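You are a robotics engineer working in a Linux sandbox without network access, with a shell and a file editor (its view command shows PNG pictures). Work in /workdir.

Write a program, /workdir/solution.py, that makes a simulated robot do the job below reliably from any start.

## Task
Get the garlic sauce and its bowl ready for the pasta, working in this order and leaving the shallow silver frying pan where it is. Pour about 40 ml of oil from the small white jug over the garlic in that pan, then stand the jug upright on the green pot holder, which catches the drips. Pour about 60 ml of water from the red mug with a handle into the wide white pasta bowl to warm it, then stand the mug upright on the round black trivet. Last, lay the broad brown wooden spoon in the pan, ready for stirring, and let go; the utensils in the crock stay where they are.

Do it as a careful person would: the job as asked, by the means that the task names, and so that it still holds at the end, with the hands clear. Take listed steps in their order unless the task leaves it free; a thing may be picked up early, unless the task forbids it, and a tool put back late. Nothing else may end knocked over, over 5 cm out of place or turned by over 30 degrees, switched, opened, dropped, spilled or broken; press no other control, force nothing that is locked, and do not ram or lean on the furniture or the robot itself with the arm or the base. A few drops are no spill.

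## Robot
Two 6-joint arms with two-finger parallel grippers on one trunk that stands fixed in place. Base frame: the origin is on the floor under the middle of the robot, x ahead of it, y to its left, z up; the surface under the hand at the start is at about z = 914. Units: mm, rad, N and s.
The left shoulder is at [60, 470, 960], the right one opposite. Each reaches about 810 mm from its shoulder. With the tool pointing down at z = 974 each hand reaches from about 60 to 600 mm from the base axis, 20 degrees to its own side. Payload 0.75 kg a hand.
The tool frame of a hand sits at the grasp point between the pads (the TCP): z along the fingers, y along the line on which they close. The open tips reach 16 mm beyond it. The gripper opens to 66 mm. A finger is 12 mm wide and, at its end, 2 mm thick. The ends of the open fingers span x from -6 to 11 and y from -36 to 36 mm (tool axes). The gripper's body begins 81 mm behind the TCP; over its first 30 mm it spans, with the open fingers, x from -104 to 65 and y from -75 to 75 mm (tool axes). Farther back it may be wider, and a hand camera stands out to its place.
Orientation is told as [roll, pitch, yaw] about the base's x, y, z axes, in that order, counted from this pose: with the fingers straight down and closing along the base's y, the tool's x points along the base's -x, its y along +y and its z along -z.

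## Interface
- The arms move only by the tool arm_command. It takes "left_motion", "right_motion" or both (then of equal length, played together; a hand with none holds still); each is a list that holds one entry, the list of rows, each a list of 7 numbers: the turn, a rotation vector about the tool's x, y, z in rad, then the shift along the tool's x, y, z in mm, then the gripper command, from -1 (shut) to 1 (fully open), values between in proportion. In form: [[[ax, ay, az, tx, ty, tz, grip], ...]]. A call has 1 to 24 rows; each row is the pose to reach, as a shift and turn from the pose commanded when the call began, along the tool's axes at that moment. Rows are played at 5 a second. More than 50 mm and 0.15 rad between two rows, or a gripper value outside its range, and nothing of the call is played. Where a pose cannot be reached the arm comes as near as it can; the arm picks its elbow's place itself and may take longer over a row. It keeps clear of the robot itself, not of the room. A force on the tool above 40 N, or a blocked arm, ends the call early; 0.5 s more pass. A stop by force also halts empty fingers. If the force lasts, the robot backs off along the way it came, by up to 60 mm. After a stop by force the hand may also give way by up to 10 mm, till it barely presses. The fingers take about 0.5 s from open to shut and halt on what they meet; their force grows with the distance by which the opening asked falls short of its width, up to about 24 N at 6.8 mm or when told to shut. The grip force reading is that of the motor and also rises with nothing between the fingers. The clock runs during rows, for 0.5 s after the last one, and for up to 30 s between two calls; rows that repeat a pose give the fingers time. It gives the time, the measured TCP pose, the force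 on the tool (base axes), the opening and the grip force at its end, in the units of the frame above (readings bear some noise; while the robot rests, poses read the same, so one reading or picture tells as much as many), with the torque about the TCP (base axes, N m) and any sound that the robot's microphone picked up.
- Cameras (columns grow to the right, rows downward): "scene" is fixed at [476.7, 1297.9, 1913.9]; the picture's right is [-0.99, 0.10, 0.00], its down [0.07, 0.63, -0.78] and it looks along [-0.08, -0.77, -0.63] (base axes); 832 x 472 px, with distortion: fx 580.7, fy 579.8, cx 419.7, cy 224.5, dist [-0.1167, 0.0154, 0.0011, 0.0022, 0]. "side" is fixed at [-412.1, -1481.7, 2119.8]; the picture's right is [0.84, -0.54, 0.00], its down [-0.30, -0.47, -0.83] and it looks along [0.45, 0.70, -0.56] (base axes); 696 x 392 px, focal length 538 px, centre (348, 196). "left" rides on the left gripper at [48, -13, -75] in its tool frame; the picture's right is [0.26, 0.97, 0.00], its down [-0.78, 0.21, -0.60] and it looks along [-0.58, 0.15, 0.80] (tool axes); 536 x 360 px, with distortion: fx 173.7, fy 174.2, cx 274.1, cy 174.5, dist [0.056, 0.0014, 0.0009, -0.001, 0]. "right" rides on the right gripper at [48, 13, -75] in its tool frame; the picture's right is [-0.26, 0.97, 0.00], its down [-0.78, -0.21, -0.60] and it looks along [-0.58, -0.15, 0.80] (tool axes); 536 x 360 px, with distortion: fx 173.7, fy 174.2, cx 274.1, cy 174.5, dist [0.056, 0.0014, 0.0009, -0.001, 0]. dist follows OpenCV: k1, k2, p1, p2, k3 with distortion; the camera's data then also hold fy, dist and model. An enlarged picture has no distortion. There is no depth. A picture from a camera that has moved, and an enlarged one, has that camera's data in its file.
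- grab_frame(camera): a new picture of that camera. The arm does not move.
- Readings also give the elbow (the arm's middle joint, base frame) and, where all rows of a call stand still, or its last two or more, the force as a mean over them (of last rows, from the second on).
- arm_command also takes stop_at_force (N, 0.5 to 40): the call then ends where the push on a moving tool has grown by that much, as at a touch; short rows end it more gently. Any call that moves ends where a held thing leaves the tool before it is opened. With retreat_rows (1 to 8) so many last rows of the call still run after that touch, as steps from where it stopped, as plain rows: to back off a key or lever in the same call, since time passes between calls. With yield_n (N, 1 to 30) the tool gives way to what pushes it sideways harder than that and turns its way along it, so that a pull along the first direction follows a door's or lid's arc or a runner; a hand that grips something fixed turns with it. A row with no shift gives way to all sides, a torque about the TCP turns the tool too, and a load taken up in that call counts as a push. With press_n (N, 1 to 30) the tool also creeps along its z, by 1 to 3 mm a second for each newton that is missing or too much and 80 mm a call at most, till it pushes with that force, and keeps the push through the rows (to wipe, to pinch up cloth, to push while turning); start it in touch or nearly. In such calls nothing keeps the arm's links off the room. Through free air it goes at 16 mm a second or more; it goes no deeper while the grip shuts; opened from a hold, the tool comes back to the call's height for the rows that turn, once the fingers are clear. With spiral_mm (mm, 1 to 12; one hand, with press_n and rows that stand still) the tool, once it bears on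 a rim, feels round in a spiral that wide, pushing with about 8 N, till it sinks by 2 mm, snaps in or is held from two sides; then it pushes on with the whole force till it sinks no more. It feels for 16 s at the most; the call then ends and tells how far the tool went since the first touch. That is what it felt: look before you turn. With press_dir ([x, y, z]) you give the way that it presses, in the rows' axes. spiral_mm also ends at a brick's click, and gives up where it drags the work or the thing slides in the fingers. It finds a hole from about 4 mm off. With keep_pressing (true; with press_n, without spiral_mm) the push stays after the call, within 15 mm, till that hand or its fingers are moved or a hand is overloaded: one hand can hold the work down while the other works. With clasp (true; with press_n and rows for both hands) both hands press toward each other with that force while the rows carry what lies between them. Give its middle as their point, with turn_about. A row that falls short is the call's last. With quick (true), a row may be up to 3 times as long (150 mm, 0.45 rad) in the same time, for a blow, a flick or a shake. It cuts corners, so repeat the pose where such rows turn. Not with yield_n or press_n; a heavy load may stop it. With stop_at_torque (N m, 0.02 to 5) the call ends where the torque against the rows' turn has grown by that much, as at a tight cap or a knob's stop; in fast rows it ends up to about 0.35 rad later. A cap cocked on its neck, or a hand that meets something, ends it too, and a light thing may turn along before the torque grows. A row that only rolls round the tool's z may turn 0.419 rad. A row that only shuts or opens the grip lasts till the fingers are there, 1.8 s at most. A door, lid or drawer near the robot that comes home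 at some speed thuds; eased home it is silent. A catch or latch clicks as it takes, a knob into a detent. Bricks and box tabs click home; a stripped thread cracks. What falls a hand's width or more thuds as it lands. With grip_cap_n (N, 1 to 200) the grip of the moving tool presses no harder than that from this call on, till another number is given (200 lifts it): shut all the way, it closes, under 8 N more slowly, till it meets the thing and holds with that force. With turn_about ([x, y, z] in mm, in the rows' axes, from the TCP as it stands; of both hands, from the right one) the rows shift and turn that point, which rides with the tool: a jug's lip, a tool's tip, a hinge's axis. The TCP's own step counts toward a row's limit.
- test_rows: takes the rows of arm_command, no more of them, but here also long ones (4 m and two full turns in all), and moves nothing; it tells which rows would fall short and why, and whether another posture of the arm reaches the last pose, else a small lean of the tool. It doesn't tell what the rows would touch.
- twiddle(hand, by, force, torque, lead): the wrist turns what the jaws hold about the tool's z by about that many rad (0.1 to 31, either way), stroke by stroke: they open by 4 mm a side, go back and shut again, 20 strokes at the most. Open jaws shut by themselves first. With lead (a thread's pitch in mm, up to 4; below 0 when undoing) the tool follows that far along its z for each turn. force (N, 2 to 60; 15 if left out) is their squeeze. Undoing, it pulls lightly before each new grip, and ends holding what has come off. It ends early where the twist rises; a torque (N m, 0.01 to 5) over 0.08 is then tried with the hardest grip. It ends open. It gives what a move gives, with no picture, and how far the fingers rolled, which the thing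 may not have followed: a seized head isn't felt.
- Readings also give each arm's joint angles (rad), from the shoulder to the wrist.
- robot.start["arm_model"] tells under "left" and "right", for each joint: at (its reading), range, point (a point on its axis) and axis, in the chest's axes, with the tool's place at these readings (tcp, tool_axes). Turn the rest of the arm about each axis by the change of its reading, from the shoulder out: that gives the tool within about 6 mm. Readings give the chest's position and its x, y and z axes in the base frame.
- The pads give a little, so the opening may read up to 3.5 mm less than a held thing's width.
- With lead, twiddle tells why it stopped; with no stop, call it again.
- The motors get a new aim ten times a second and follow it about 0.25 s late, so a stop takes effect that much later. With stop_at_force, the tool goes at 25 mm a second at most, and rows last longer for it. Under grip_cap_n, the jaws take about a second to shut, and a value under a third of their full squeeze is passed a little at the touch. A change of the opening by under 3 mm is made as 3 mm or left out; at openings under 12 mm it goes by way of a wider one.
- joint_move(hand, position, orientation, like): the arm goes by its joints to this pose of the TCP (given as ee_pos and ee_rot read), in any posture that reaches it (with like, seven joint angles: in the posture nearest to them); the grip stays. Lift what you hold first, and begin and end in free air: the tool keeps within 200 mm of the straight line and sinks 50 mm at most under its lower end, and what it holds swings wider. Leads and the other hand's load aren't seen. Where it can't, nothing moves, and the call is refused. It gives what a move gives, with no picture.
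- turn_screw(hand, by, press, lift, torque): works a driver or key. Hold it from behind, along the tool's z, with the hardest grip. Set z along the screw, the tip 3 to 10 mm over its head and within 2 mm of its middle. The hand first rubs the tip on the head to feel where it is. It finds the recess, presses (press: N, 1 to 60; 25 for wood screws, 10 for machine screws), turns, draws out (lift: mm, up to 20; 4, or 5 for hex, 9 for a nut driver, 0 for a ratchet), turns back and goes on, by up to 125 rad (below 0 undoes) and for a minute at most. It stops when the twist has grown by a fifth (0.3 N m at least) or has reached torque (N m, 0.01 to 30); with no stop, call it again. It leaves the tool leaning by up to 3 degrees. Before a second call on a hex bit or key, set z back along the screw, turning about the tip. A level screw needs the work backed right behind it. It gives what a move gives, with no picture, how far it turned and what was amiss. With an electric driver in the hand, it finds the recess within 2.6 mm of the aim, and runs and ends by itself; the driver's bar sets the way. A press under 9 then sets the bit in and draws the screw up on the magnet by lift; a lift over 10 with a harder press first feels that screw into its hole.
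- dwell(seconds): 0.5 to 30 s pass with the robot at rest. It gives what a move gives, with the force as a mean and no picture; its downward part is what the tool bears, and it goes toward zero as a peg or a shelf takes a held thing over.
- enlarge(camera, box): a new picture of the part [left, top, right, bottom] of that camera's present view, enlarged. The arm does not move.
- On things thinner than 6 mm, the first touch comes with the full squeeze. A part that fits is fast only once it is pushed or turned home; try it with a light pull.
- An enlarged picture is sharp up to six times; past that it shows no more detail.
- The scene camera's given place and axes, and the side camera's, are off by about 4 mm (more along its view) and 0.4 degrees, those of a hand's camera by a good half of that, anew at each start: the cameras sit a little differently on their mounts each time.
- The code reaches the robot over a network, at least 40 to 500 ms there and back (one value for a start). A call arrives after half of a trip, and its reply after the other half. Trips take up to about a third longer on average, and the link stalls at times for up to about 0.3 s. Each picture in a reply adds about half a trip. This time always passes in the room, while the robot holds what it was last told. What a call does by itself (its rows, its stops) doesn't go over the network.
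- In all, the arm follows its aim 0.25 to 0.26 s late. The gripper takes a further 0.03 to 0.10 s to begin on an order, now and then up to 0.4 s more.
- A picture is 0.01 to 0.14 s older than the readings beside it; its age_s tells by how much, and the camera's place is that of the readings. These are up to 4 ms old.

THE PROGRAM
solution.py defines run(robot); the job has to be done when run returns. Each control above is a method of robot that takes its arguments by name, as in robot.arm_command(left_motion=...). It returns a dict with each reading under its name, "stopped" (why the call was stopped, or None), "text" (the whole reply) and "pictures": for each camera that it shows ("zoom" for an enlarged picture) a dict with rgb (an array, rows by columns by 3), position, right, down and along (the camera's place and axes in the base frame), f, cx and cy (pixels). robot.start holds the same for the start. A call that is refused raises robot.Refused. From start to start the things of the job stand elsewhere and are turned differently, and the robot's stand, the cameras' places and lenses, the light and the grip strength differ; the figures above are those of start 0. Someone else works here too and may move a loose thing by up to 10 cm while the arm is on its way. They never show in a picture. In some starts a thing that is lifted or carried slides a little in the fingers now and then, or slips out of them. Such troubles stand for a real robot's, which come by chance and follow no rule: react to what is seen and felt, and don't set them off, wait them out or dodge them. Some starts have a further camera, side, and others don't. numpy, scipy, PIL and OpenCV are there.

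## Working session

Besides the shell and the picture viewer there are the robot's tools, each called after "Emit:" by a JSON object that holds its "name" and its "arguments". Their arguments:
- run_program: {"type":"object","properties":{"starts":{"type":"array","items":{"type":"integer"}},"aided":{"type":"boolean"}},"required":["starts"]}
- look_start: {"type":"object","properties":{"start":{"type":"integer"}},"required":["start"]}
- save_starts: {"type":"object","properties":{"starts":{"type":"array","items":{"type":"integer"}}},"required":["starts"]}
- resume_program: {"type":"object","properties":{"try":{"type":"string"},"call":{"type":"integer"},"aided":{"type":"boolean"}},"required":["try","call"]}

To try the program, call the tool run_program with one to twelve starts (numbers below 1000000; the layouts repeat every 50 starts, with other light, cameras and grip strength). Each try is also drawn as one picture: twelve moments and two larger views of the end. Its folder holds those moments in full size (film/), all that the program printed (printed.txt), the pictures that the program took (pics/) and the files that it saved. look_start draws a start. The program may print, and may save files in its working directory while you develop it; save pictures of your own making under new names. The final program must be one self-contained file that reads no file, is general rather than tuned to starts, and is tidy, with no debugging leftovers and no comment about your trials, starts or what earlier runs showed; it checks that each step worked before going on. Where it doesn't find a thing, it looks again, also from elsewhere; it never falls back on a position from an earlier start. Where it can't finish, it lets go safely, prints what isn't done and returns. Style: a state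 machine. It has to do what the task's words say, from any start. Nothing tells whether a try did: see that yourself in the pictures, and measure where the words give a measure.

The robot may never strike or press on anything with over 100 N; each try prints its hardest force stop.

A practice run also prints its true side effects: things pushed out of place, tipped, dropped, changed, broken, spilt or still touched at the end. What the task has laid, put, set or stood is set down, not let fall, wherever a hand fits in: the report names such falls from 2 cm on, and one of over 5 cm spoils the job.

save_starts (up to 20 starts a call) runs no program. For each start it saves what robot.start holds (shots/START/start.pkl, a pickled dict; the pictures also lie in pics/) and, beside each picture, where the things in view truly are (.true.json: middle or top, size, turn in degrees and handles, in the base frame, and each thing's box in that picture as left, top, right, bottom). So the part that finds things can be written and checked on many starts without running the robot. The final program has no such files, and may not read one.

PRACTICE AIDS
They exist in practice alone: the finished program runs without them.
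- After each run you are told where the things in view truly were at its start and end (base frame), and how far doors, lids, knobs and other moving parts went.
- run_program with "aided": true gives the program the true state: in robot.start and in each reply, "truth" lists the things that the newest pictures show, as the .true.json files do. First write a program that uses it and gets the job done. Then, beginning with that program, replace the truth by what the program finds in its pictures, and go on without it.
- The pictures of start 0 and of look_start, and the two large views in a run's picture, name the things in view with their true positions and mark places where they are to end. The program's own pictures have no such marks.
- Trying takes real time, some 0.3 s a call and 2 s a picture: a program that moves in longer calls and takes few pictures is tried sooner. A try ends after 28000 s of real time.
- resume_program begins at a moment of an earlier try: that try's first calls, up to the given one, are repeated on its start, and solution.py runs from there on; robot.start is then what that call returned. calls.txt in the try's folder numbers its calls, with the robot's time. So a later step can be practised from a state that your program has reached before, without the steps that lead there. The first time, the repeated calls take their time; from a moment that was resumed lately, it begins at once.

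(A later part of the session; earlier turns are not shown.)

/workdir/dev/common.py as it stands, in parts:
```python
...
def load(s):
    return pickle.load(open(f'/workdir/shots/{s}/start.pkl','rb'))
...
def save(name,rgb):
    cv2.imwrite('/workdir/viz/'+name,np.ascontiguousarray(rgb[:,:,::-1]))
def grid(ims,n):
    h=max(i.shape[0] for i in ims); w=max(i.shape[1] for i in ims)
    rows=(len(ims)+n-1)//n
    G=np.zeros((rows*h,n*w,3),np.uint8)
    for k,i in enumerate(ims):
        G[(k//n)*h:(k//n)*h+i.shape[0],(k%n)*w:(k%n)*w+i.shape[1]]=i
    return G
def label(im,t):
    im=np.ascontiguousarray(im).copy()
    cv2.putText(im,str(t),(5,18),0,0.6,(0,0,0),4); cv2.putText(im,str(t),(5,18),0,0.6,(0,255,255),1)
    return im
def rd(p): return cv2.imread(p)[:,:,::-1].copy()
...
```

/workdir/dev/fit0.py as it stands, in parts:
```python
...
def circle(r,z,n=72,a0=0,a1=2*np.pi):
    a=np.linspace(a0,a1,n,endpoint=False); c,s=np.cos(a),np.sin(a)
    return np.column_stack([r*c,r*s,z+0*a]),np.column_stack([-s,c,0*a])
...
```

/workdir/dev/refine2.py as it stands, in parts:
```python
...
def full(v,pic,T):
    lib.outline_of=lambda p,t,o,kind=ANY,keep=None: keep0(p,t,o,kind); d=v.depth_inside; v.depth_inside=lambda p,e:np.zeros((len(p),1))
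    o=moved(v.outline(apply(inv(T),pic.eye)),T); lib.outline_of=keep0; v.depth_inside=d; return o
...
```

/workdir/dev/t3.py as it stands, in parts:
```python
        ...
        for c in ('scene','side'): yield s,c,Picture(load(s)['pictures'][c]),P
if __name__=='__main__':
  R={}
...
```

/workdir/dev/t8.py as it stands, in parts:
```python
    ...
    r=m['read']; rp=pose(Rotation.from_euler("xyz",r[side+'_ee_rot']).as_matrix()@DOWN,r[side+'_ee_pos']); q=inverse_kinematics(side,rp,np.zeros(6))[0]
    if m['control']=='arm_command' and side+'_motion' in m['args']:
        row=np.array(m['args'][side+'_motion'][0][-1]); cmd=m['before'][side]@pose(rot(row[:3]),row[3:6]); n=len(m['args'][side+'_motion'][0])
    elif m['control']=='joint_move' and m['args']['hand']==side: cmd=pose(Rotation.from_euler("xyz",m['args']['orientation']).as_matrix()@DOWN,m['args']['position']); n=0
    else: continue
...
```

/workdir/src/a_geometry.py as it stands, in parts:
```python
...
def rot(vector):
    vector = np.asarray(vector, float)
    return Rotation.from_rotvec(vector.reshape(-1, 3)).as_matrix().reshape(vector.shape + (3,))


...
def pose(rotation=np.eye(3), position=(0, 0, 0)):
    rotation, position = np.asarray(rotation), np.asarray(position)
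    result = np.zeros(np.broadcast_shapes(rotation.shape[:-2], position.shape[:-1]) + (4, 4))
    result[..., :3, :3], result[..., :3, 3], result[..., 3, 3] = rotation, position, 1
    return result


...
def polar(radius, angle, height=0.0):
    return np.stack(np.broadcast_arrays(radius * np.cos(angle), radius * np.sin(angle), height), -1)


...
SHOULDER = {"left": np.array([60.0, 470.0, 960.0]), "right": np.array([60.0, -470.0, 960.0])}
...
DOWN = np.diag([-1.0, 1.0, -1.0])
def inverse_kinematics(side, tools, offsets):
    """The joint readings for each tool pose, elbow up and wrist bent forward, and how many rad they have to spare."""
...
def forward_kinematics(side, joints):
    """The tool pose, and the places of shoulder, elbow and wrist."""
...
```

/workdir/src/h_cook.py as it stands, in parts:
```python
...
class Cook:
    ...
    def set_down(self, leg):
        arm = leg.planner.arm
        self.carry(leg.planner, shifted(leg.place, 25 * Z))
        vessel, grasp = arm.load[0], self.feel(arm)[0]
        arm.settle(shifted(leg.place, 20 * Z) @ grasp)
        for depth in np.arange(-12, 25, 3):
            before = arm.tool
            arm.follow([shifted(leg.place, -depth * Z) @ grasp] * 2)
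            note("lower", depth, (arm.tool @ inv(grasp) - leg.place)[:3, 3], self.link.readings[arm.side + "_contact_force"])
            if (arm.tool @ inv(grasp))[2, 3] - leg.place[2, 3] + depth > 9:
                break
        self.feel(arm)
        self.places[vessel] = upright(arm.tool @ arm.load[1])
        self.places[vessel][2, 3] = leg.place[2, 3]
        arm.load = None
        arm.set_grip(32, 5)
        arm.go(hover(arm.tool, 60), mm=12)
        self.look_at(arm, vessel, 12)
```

Emit:
{"name": "run_program", "arguments": {"starts": [14,8,15,22], "aided": true}}

```text
start 14: the program ran to its end; ended at 315 s after 179 calls; force stops 0; side effects: none; picture: runs/015_start14/film.png
truly, at the start (base frame, mm): milk jug middle [400.0, 132.0, 964.0], turned -90.0 degrees; frying pan middle [429.0, -192.0, 978.0], turned -118.0 degrees; pot holder middle [410.0, 330.0, 920.0], turned -90.0 degrees; mug middle [584.0, 159.0, 961.0], turned 7.0 degrees; pasta bowl middle [427.0, 592.0, 936.0], turned -162.0 degrees; trivet middle [610.0, 330.0, 923.0], turned -90.0 degrees; wooden spoon middle [588.0, -494.0, 943.0], turned -90.0 degrees; burner grate middle [472.0, -538.0, 922.0], turned -90.0 degrees; front right burner knob middle [303.0, -519.0, 838.0], turned to 0.0 degrees (shut 0.0, open 165.0); back right burner knob middle [303.0, -619.0, 838.0], turned to 0.0 degrees (shut 0.0, open 165.0); oven knob middle [303.0, -317.0, 838.0], turned to 0.0 degrees (shut 0.0, open 265.0); stock pot lid middle [699.0, -538.0, 1094.0], turned 0.0 degrees; back left burner knob middle [303.0, -15.0, 838.0], turned to 0.0 degrees (shut 0.0, open 165.0); stock pot middle [699.0, -538.0, 1003.0], turned 0.0 degrees
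truly, at the end (base frame, mm): milk jug middle [418.0, 141.0, 964.0], turned -44.0 degrees; frying pan middle [429.0, -192.0, 978.0], turned -118.0 degrees; pot holder middle [410.0, 330.0, 920.0], turned -90.0 degrees; mug middle [584.0, 159.0, 961.0], turned 7.0 degrees; pasta bowl middle [427.0, 592.0, 936.0], turned -162.0 degrees; trivet middle [610.0, 330.0, 923.0], turned -90.0 degrees; wooden spoon middle [588.0, -494.0, 943.0], turned -90.0 degrees; front right burner knob middle [303.0, -519.0, 838.0], turned to 0.0 degrees (shut 0.0, open 165.0)
truly, parts that move: front right burner knob turns from 0 (shut) to 165 (open) degrees: 0 at the start, 0 to 0 on the way, 0 at the end; back right burner knob turns from 0 (shut) to 165 (open) degrees: 0 at the start, 0 to 0 on the way, 0 at the end; oven knob turns from 0 (shut) to 265 (open) degrees: 0 at the start, 0 to 0 on the way, 0 at the end; back left burner knob turns from 0 (shut) to 165 (open) degrees: 0 at the start, 0 to 0 on the way, 0 at the end; top drawer slides from 0 (shut) to 575 (open) mm: 0 at the start, 0 to 0 on the way, 0 at the end; front left burner knob turns from 0 (shut) to 165 (open) degrees: 0 at the start, 0 to 0 on the way, 0 at the end

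start 8: the program ran to its end; ended at 321 s after 170 calls; force stops 0; side effects: none; picture: runs/015_start8/film.png
truly, at the start (base frame, mm): milk jug middle [357.0, 199.0, 964.0], turned 0.0 degrees; frying pan middle [429.0, -142.0, 978.0], turned -118.0 degrees; pot holder middle [390.0, 384.0, 920.0], turned 88.0 degrees; mug middle [564.0, 188.0, 961.0], turned 171.0 degrees; pasta bowl middle [433.0, 637.0, 936.0], turned 12.0 degrees; trivet middle [610.0, 380.0, 923.0], turned -90.0 degrees; wooden spoon middle [588.0, -444.0, 943.0], turned -90.0 degrees; burner grate middle [472.0, -488.0, 922.0], turned -90.0 degrees; front right burner knob middle [303.0, -469.0, 838.0], turned to 0.0 degrees (shut 0.0, open 165.0); back right burner knob middle [303.0, -569.0, 838.0], turned to 0.0 degrees (shut 0.0, open 165.0); oven knob middle [303.0, -267.0, 838.0], turned to 0.0 degrees (shut 0.0, open 265.0); back left burner knob middle [303.0, 35.0, 838.0], turned to 0.0 degrees (shut 0.0, open 165.0); stock pot lid middle [699.0, -488.0, 1094.0], turned 0.0 degrees; burner grate middle [472.0, -50.0, 922.0], turned -90.0 degrees; stock pot middle [699.0, -488.0, 1003.0], turned 0.0 degrees; front left burner knob middle [303.0, -65.0, 838.0], turned to 0.0 degrees (shut 0.0, open 165.0)
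truly, at the end (base frame, mm): milk jug middle [372.0, 198.0, 964.0], turned -12.0 degrees; frying pan middle [429.0, -142.0, 978.0], turned -118.0 degrees; pot holder middle [390.0, 384.0, 920.0], turned 88.0 degrees; mug middle [564.0, 188.0, 961.0], turned 171.0 degrees; pasta bowl middle [433.0, 637.0, 936.0], turned 12.0 degrees; trivet middle [610.0, 380.0, 923.0], turned -90.0 degrees; wooden spoon middle [588.0, -444.0, 943.0], turned -90.0 degrees; back right burner knob middle [303.0, -569.0, 838.0], turned to 0.0 degrees (shut 0.0, open 165.0)
truly, parts that move: front right burner knob turns from 0 (shut) to 165 (open) degrees: 0 at the start, 0 to 0 on the way, 0 at the end; back right burner knob turns from 0 (shut) to 165 (open) degrees: 0 at the start, 0 to 0 on the way, 0 at the end; oven knob turns from 0 (shut) to 265 (open) degrees: 0 at the start, 0 to 0 on the way, 0 at the end; back left burner knob turns from 0 (shut) to 165 (open) degrees: 0 at the start, 0 to 0 on the way, 0 at the end; front left burner knob turns from 0 (shut) to 165 (open) degrees: 0 at the start, 0 to 0 on the way, 0 at the end; top drawer slides from 0 (shut) to 575 (open) mm: 0 at the start, 0 to 0 on the way, 0 at the end

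start 15: the program ran to its end; ended at 239 s after 146 calls; force stops 1, the hardest at 40 N; side effects: milk jug is still touched; picture: runs/015_start15/film.png
truly, at the start (base frame, mm): milk jug middle [379.0, 173.0, 964.0], turned -173.0 degrees; frying pan middle [429.0, -192.0, 978.0], turned -118.0 degrees; pot holder middle [410.0, 330.0, 920.0], turned -90.0 degrees; mug middle [522.0, 154.0, 961.0], turned 165.0 degrees; pasta bowl middle [419.0, 638.0, 936.0], turned 168.0 degrees; trivet middle [610.0, 330.0, 923.0], turned -90.0 degrees; wooden spoon middle [588.0, -494.0, 943.0], turned -90.0 degrees; burner grate middle [472.0, -538.0, 922.0], turned -90.0 degrees; front right burner knob middle [303.0, -519.0, 838.0], turned to 0.0 degrees (shut 0.0, open 165.0); back right burner knob middle [303.0, -619.0, 838.0], turned to 0.0 degrees (shut 0.0, open 165.0); oven knob middle [303.0, -317.0, 838.0], turned to 0.0 degrees (shut 0.0, open 265.0); stock pot lid middle [699.0, -538.0, 1094.0], turned 0.0 degrees; back left burner knob middle [303.0, -15.0, 838.0], turned to 0.0 degrees (shut 0.0, open 165.0); burner grate middle [472.0, -100.0, 922.0], turned -90.0 degrees; stock pot middle [699.0, -538.0, 1003.0], turned 0.0 degrees
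truly, at the end (base frame, mm): milk jug middle [411.0, 194.0, 965.0], turned 148.0 degrees; frying pan middle [429.0, -192.0, 978.0], turned -118.0 degrees; pot holder middle [410.0, 330.0, 920.0], turned -90.0 degrees; mug middle [522.0, 154.0, 961.0], turned 165.0 degrees; pasta bowl middle [419.0, 638.0, 936.0], turned 168.0 degrees; trivet middle [610.0, 330.0, 923.0], turned -90.0 degrees; wooden spoon middle [588.0, -494.0, 943.0], turned -90.0 degrees; back left burner knob middle [303.0, -15.0, 838.0], turned to 0.0 degrees (shut 0.0, open 165.0); burner grate middle [472.0, -100.0, 922.0], turned -90.0 degrees; garlic dish middle [720.0, 150.0, 937.0], turned -90.0 degrees; top drawer middle [602.0, 371.0, 785.0], slid to 0.0 (shut 0.0, open 575.0); salt shaker middle [770.0, 275.0, 958.0], turned -90.0 degrees; front left burner knob middle [303.0, -115.0, 838.0], turned to 0.0 degrees (shut 0.0, open 165.0); fettuccine nest middle [753.0, 425.0, 937.0], turned 10.0 degrees; pepper mill middle [820.0, 150.0, 1004.0], turned -90.0 degrees; cast iron griddle middle [699.0, -48.0, 1027.0], turned 120.0 degrees
truly, parts that move: front right burner knob turns from 0 (shut) to 165 (open) degrees: 0 at the start, 0 to 0 on the way, 0 at the end; back right burner knob turns from 0 (shut) to 165 (open) degrees: 0 at the start, 0 to 0 on the way, 0 at the end; oven knob turns from 0 (shut) to 265 (open) degrees: 0 at the start, 0 to 0 on the way, 0 at the end; back left burner knob turns from 0 (shut) to 165 (open) degrees: 0 at the start, 0 to 0 on the way, 0 at the end; front left burner knob turns from 0 (shut) to 165 (open) degrees: 0 at the start, 0 to 0 on the way, 0 at the end; top drawer slides from 0 (shut) to 575 (open) mm: 0 at the start, 0 to 0 on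 the way, 0 at the end
Traceback (most recent call last):
  File "solution.py", line 1274, in run2
    c.approach(leg,v); c.take(leg,v); c.feel(a)
                       ~~~~~~^^^^^^^
  File "solution.py", line 1167, in take
    arm.settle(hover(seen @ leg.grasp, height))
    ~~~~~~~~~~^^^^^^^^^^^^^^^^^^^^^^^^^^^^^^^^^
  File "solution.py", line 783, in settle
    raise Trouble(f"the {self.side} arm was stopped: {stopped}")
<run_path>.Trouble: the left arm was stopped: stopped in row 2 (left hand): the force on the tool passed its limit at 40 N (the readings are from after the stop); the commanded pose is now the measured one

start 22: the program ran to its end; ended at 278 s after 161 calls; force stops 0; side effects: none; picture: runs/015_start22/film.png
truly, at the start (base frame, mm): milk jug middle [346.0, 202.0, 964.0], turned -96.0 degrees; frying pan middle [429.0, -142.0, 978.0], turned -118.0 degrees; pot holder middle [410.0, 380.0, 920.0], turned -90.0 degrees; mug middle [593.0, 205.0, 961.0], turned 10.0 degrees; pasta bowl middle [421.0, 635.0, 936.0], turned -14.0 degrees; trivet middle [610.0, 380.0, 923.0], turned -90.0 degrees; wooden spoon middle [588.0, -444.0, 943.0], turned -90.0 degrees; burner grate middle [472.0, -488.0, 922.0], turned -90.0 degrees; front right burner knob middle [303.0, -469.0, 838.0], turned to 0.0 degrees (shut 0.0, open 165.0); back right burner knob middle [303.0, -569.0, 838.0], turned to 0.0 degrees (shut 0.0, open 165.0); oven knob middle [303.0, -267.0, 838.0], turned to 0.0 degrees (shut 0.0, open 265.0); stock pot lid middle [699.0, -488.0, 1094.0], turned 0.0 degrees; back left burner knob middle [303.0, 35.0, 838.0], turned to 0.0 degrees (shut 0.0, open 165.0); stock pot middle [699.0, -488.0, 1003.0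], turned 0.0 degrees; burner grate middle [472.0, -50.0, 922.0], turned -90.0 degrees
truly, at the end (base frame, mm): milk jug middle [365.0, 218.0, 964.0], turned -102.0 degrees; frying pan middle [429.0, -142.0, 978.0], turned -118.0 degrees; pot holder middle [410.0, 380.0, 920.0], turned -90.0 degrees; mug middle [593.0, 205.0, 961.0], turned 10.0 degrees; pasta bowl middle [421.0, 635.0, 936.0], turned -14.0 degrees; trivet middle [610.0, 380.0, 923.0], turned -90.0 degrees; wooden spoon middle [588.0, -444.0, 943.0], turned -90.0 degrees; back right burner knob middle [303.0, -569.0, 838.0], turned to 0.0 degrees (shut 0.0, open 165.0)
truly, parts that move: front right burner knob turns from 0 (shut) to 165 (open) degrees: 0 at the start, 0 to 0 on the way, 0 at the end; back right burner knob turns from 0 (shut) to 165 (open) degrees: 0 at the start, 0 to 0 on the way, 0 at the end; oven knob turns from 0 (shut) to 265 (open) degrees: 0 at the start, 0 to 0 on the way, 0 at the end; back left burner knob turns from 0 (shut) to 165 (open) degrees: 0 at the start, 0 to 0 on the way, 0 at the end; front left burner knob turns from 0 (shut) to 165 (open) degrees: 0 at the start, 0 to 0 on the way, 0 at the end; top drawer slides from 0 (shut) to 575 (open) mm: 0 at the start, 0 to 0 on the way, 0 at the end
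```

```bash
cd /workdir/dev; cat > t10.py <<'E'
from lib import *
for r in sys.argv[1:]:
    M=pickle.load(open('/workdir/runs/'+r+'/moves.pkl','rb')); print(r,end=''); tag=None; last=None
    for m in M:
        if m['load']['left']:
            if m['tag']!=tag: tag=m['tag']; last=None; t0=m['read']['t']; print('\n  ',tag,m['read']['left_grip_force'],end=': ')
            g=m['read']['left_finger_gap']
            if last is None or abs(g-last)>.15: print('%.1f@%.0f'%(g,m['read']['t']-t0),end=' '); last=g
    print()
E
python3 t10.py 015_start14 015_start8 015_start15 015_start22; grep -A6 CONFIG ../runs/015_start15/notes.txt | cut -c1-150 | tail -14;  grep -B2 CONFIG ../runs/015_start*/notes.txt | grep look | cut -c1-150
```

```text
015_start14
   (1.3, 0.3, 31) 33.1: 5.6@0 5.1@6 4.9@56 
   (1.0, 0.15, 33) 32.9: 4.3@0 4.0@42 
   (1.3, 0.3, 21) 32.7: 4.1@0 3.9@6 
015_start8
   (1.3, 0.3, 31) 33.1: 4.9@0 4.6@34 
   (1.0, 0.15, 33) 33.6: 4.1@0 
   (1.3, 0.3, 21) 33.3: 4.3@0 3.8@7 
015_start15
   (1.3, 0.3, 31) 31.7: 5.2@0 4.9@6 4.5@28 
   (1.0, 0.15, 33) 31.8: 4.5@0 4.2@44 
015_start22
   (1.3, 0.3, 31) 20.9: 5.3@0 
   (1.0, 0.15, 33) 21.0: 4.6@0 4.4@15 4.2@40 
   (1.3, 0.3, 21) 21.0: 4.6@0 4.2@6 
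 44 CONFIG 1.0 0.15 33 
 45 look jug support 0.35 shift [ 0.02  0.54  0.4  -1.18 -4.41  0.67] spread [0.24 0.38 0.22 0.32 0.14 0.44] #25
 51 look jug support 0.39 shift [-0.01  0.    2.34  0.63  0.15  0.91] spread [0.16 0.22 0.16 0.21 0.1  0.3 ] #26
 51 miss [-0.46  0.04  2.2   0.36 -1.09  3.42] sag [-0.04 -0.89  0.   -0.24 -0.51 -0.04] 
 54 look jug support 0.41 shift [ 0.04 -0.02  0.89 -0.03  0.12  0.95] spread [0.15 0.24 0.18 0.21 0.1  0.27] #27
 54 miss [ 0.06  0.16  0.88 -0.22 -0.63  1.49] sag [ 0.02 -0.71 -0.7  -0.02  0.23  0.36] 
 56 look jug support 0.35 shift [-0.06  0.01 -2.51 -0.5  -0.13 -0.2 ] spread [0.15 0.22 0.19 0.19 0.1  0.2 ] #28
--
 87 CONFIG 1.3 0.3 21 
 88 look jug support 0.31 shift [0.37 0.12 4.65 1.86 1.   0.01] spread [0.54 0.92 0.34 0.56 0.35 0.72] #42
 93 look jug support 0.34 shift [ 0.05  0.01  0.47  0.48 -0.35  0.03] spread [0.29 0.32 0.26 0.23 0.2  0.43] #43
 93 miss [ 0.05  0.02  0.43  1.02 -0.34  0.56] sag [-0.1  -2.48 -0.65  0.14  0.15  0.13] 
 98 look jug support 0.35 shift [-0.03 -0.13  3.58 -3.62 -0.13  0.91] spread [0.31 0.33 0.26 0.23 0.18 0.25] #44
 98 miss [ 0.31  0.74  3.66 -4.31 -2.18 -7.66] sag [ 0.46  0.96 -0.19  0.02 -0.33 -0.04] 
../runs/015_start14/notes.txt- 44 look jug support 0.38 shift [ 0.56 -0.07 -2.74 -2.84 -7.42  0.83] spread [0.64 0.41 0.26 0.27 0.38 0.31] #24
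../runs/015_start14/notes.txt- 80 look jug support 0.39 shift [ 0.49  0.14  6.47  0.44  1.5  -1.65] spread [0.32 0.21 0.17 0.13 0.2  0.28] #39
../runs/015_start15/notes.txt- 44 look jug support 0.41 shift [-0.8   0.66  4.12 21.83  5.68 -5.11] spread [0.54 0.7  0.33 0.44 0.34 0.4 ] #24
../runs/015_start15/notes.txt- 87 look jug support 0.36 shift [0.23 0.47 4.46 6.   4.24 2.29] spread [0.17 0.29 0.19 0.26 0.1  0.39] #41
../runs/015_start22/notes.txt- 41 look jug support 0.42 shift [-0.25 -1.46  5.35 -6.7  -3.41 -2.62] spread [0.4  0.42 0.28 0.27 0.24 0.49] #24
../runs/015_start22/notes.txt- 79 look jug support 0.48 shift [-0.32 -0.07  1.04  0.12 -0.64  0.65] spread [0.26 0.18 0.13 0.12 0.2  0.35] #38
../runs/015_start8/notes.txt- 43 look jug support 0.44 shift [ 0.2  -0.01 -0.15 10.07  0.78  0.87] spread [0.14 0.17 0.22 0.16 0.09 0.22] #24
../runs/015_start8/notes.txt- 75 look jug support 0.52 shift [ -0.53   0.17 -11.94  -7.34  10.49  -0.88] spread [0.45 0.53 0.23 0.28 0.3  0.42] #38
```

```bash
cd /workdir/dev; python3 -c "
from lib import *
ims=[]
for r,ks in (('007_start1',(78,84,88,93)),('007_start17',None)):
    F=sorted(glob.glob('/workdir/runs/%s/pics/*_left.png'%r)); print([f[-12:-9] for f in F])
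    for f in ([f for f in F if int(f[-12:-9]) in ks] if ks else F[-8:-4]): ims.append(label(cv2.resize(rd(f)[0:260,120:460],None,fx=1.15,fy=1.15),f[-12:-9]))
save('a.png',grid(ims,4))"
```

```text
['000', '014', '020', '024', '028', '046', '052', '056', '060', '078', '084', '088', '093', '096', '114', '120', '124', '128', '132']
['000', '014', '020', '024', '028', '046', '052', '055', '073', '079', '083', '088', '092', '110', '116', '119', '124', '128']
```

View /workdir/viz/a.png

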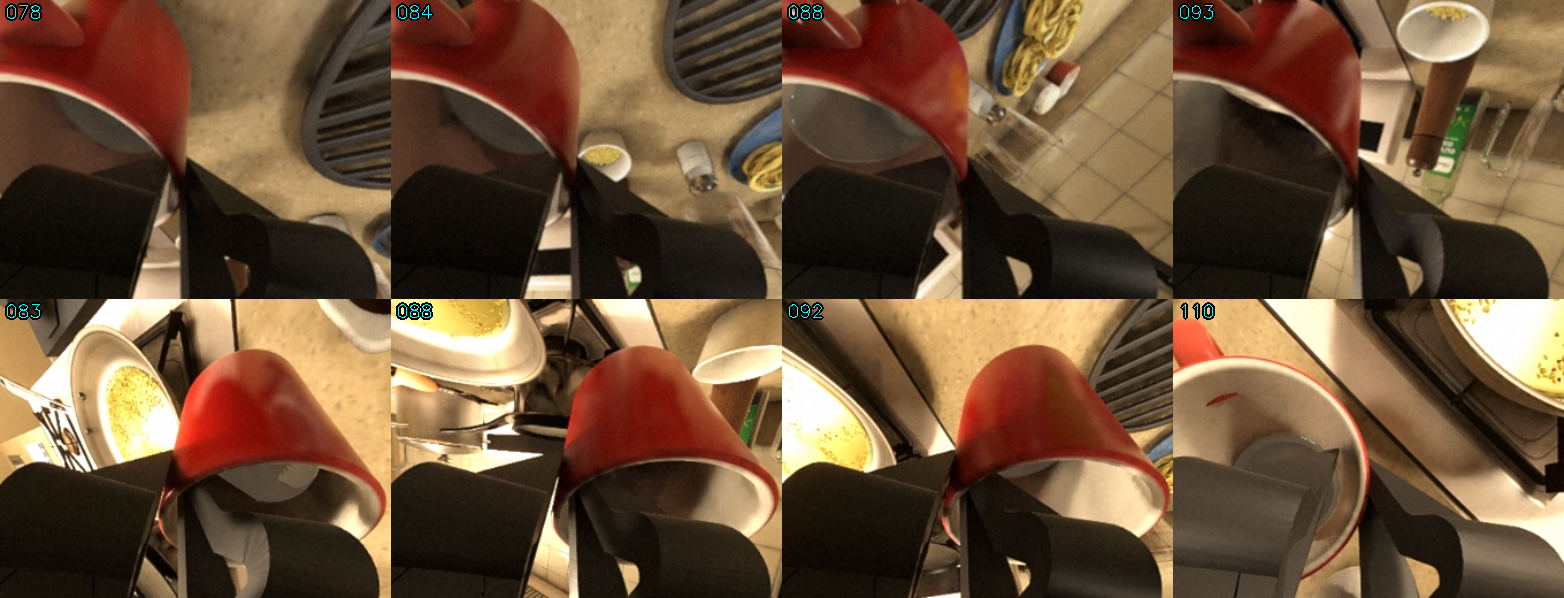

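```bash
cd /workdir/dev; cat > fr.py <<'E'
from lib import *
def seq(d,side='left'):
    M=pickle.load(open(d+'/moves.pkl','rb')); out=[]; prev=None
    for m in M:
        r=m['read']; rp=pose(Rotation.from_euler("xyz",r[side+'_ee_rot']).as_matrix()@DOWN,r[side+'_ee_pos']); q=inverse_kinematics(side,rp,np.zeros(6))[0]
        if m['control']=='arm_command' and side+'_motion' in m['args']:
            rows=np.array(m['args'][side+'_motion'][0]); qc=inverse_kinematics(side,m['before'][side]@pose(rot(rows[:,:3]),rows[:,3:6]),np.zeros(6))[0]
        elif m['control']=='joint_move' and m['args']['hand']==side: qc=np.delete(m['args']['like'],2)[None]
        else: continue
        if prev is not None and not r['stopped']: out.append((prev[0],prev[1],qc,q,bool(m['load'][side]),m['control'],np.array(r[side+'_contact_force'])))
        prev=(q,qc[-1])
    return out
def arms(q):
    T,P=forward_kinematics('left',q); h=polar(1,-q[0]); r=lambda p:(p-SHOULDER['left'])@h
    return r(P[1]),r(P[2]),r(T[:3,3])
if __name__=='__main__':
    import matplotlib; matplotlib.use('Agg'); import matplotlib.pyplot as plt
    fig,ax=plt.subplots(2,3,figsize=(15,8))
    for n,d in enumerate(sorted(glob.glob('/workdir/runs/01[345]_*'))):
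        for q0,c0,qc,q,load,ctl,F in seq(d):
            e,w,t=arms(q); path=np.vstack([c0,qc])
            for j in range(6):
                tr=path[-1,j]-path[:,j]; k=np.flatnonzero(abs(tr)>np.radians(4 if j in(1,2) else 2))
                if not len(k) or (tr[k[-1]:]*np.sign(tr[k[-1]])).min()<-.002: continue
                x={1:.3*e+.5*w+.2*t,2:.7*w+.3*t-e}.get(j,t-w)
                ax.flat[j].plot(x,np.degrees(q-qc[-1])[j],('^' if tr[k[-1]]<0 else 'v'),color='C%d'%n,mfc=None if load else 'none',ms=6)
    for a in ax.flat: a.grid()
    plt.tight_layout(); plt.savefig('/workdir/viz/a.png',dpi=80)
E
python3 fr.py
```

```text
Traceback (most recent call last):
  File "/workdir/dev/fr.py", line 17, in <module>
    import matplotlib; matplotlib.use('Agg'); import matplotlib.pyplot as plt
    ^^^^^^^^^^^^^^^^^
ModuleNotFoundError: No module named 'matplotlib'
```

View /workdir/viz/a.png

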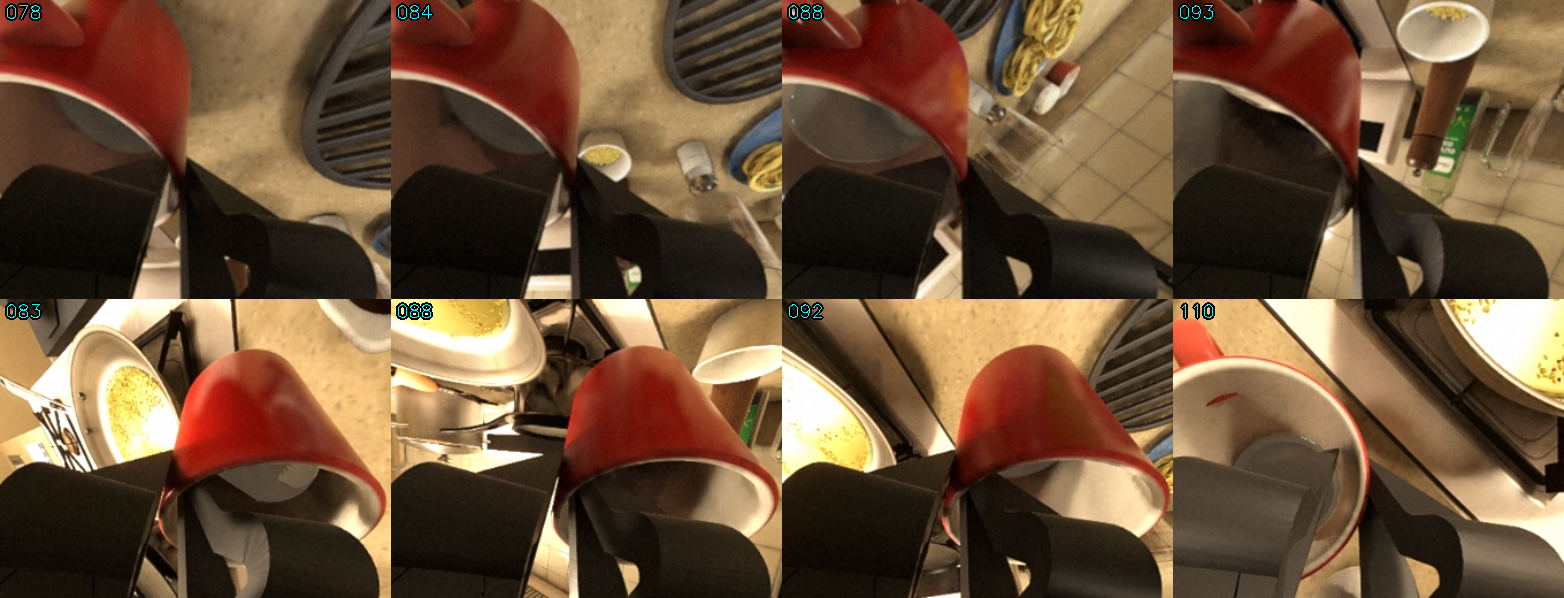

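```bash
cd /workdir/dev; cat >> common.py <<'E'
COL=[(220,0,0),(0,150,0),(0,0,255),(200,120,0),(160,0,200),(0,170,170),(90,90,90),(255,100,150),(100,60,0),(0,0,0)]
def plot(pts,w=480,h=330,title=''):
    """pts: (x,y,colour index,marker: o filled, c hollow, + cross)"""
    im=np.full((h,w,3),255,np.uint8); P=np.array([p[:2] for p in pts],float); lo,hi=P.min(0),P.max(0); pad=(hi-lo)*.08+1e-6; lo=lo-pad; hi=hi+pad
    f=lambda x,y:(int(35+(x-lo[0])/(hi[0]-lo[0])*(w-40)),int(h-20-(y-lo[1])/(hi[1]-lo[1])*(h-25)))
    for a in (0,1):
        st=10**np.floor(np.log10((hi-lo)[a]/3)); st*=[1,2,5][int(np.searchsorted([2.5,5.5],(hi-lo)[a]/3/st))]
        for v in np.arange(np.ceil(lo[a]/st)*st,hi[a],st):
            p,q=(f(v,lo[1]),f(v,hi[1])) if a==0 else (f(lo[0],v),f(hi[0],v)); cv2.line(im,p,q,(225,225,225)); cv2.putText(im,'%g'%round(v,4),(p[0]-10,h-5) if a==0 else (0,p[1]+4),0,.38,(0,0,0))
    for x,y,c,m in pts:
        if m=='+': cv2.drawMarker(im,f(x,y),COL[c%10],0,7)
        else: cv2.circle(im,f(x,y),3,COL[c%10],-1 if m=='o' else 1)
    cv2.putText(im,title,(45,15),0,.5,(0,0,0)); return im
E
python3 - <<'E'
s=open('fr.py').read()
s=s.replace("    import matplotlib; matplotlib.use('Agg'); import matplotlib.pyplot as plt\n    fig,ax=plt.subplots(2,3,figsize=(15,8))","    PT=[[] for _ in range(6)]")
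s=s[:s.index("                ax.flat[j]")]+"                PT[j].append((x,np.degrees(q-qc[-1])[j],2*int(tr[k[-1]]<0)+int(load),'+' if ctl=='joint_move' else 'o'))\n    save('a.png',grid([plot(p,title='q%d: red/green +dir, blue/orange -dir (2nd loaded)'%j) for j,p in enumerate(PT)],3))\n"
open('fr.py','w').write(s)
E
python3 fr.py
```

```text
(no output)
```

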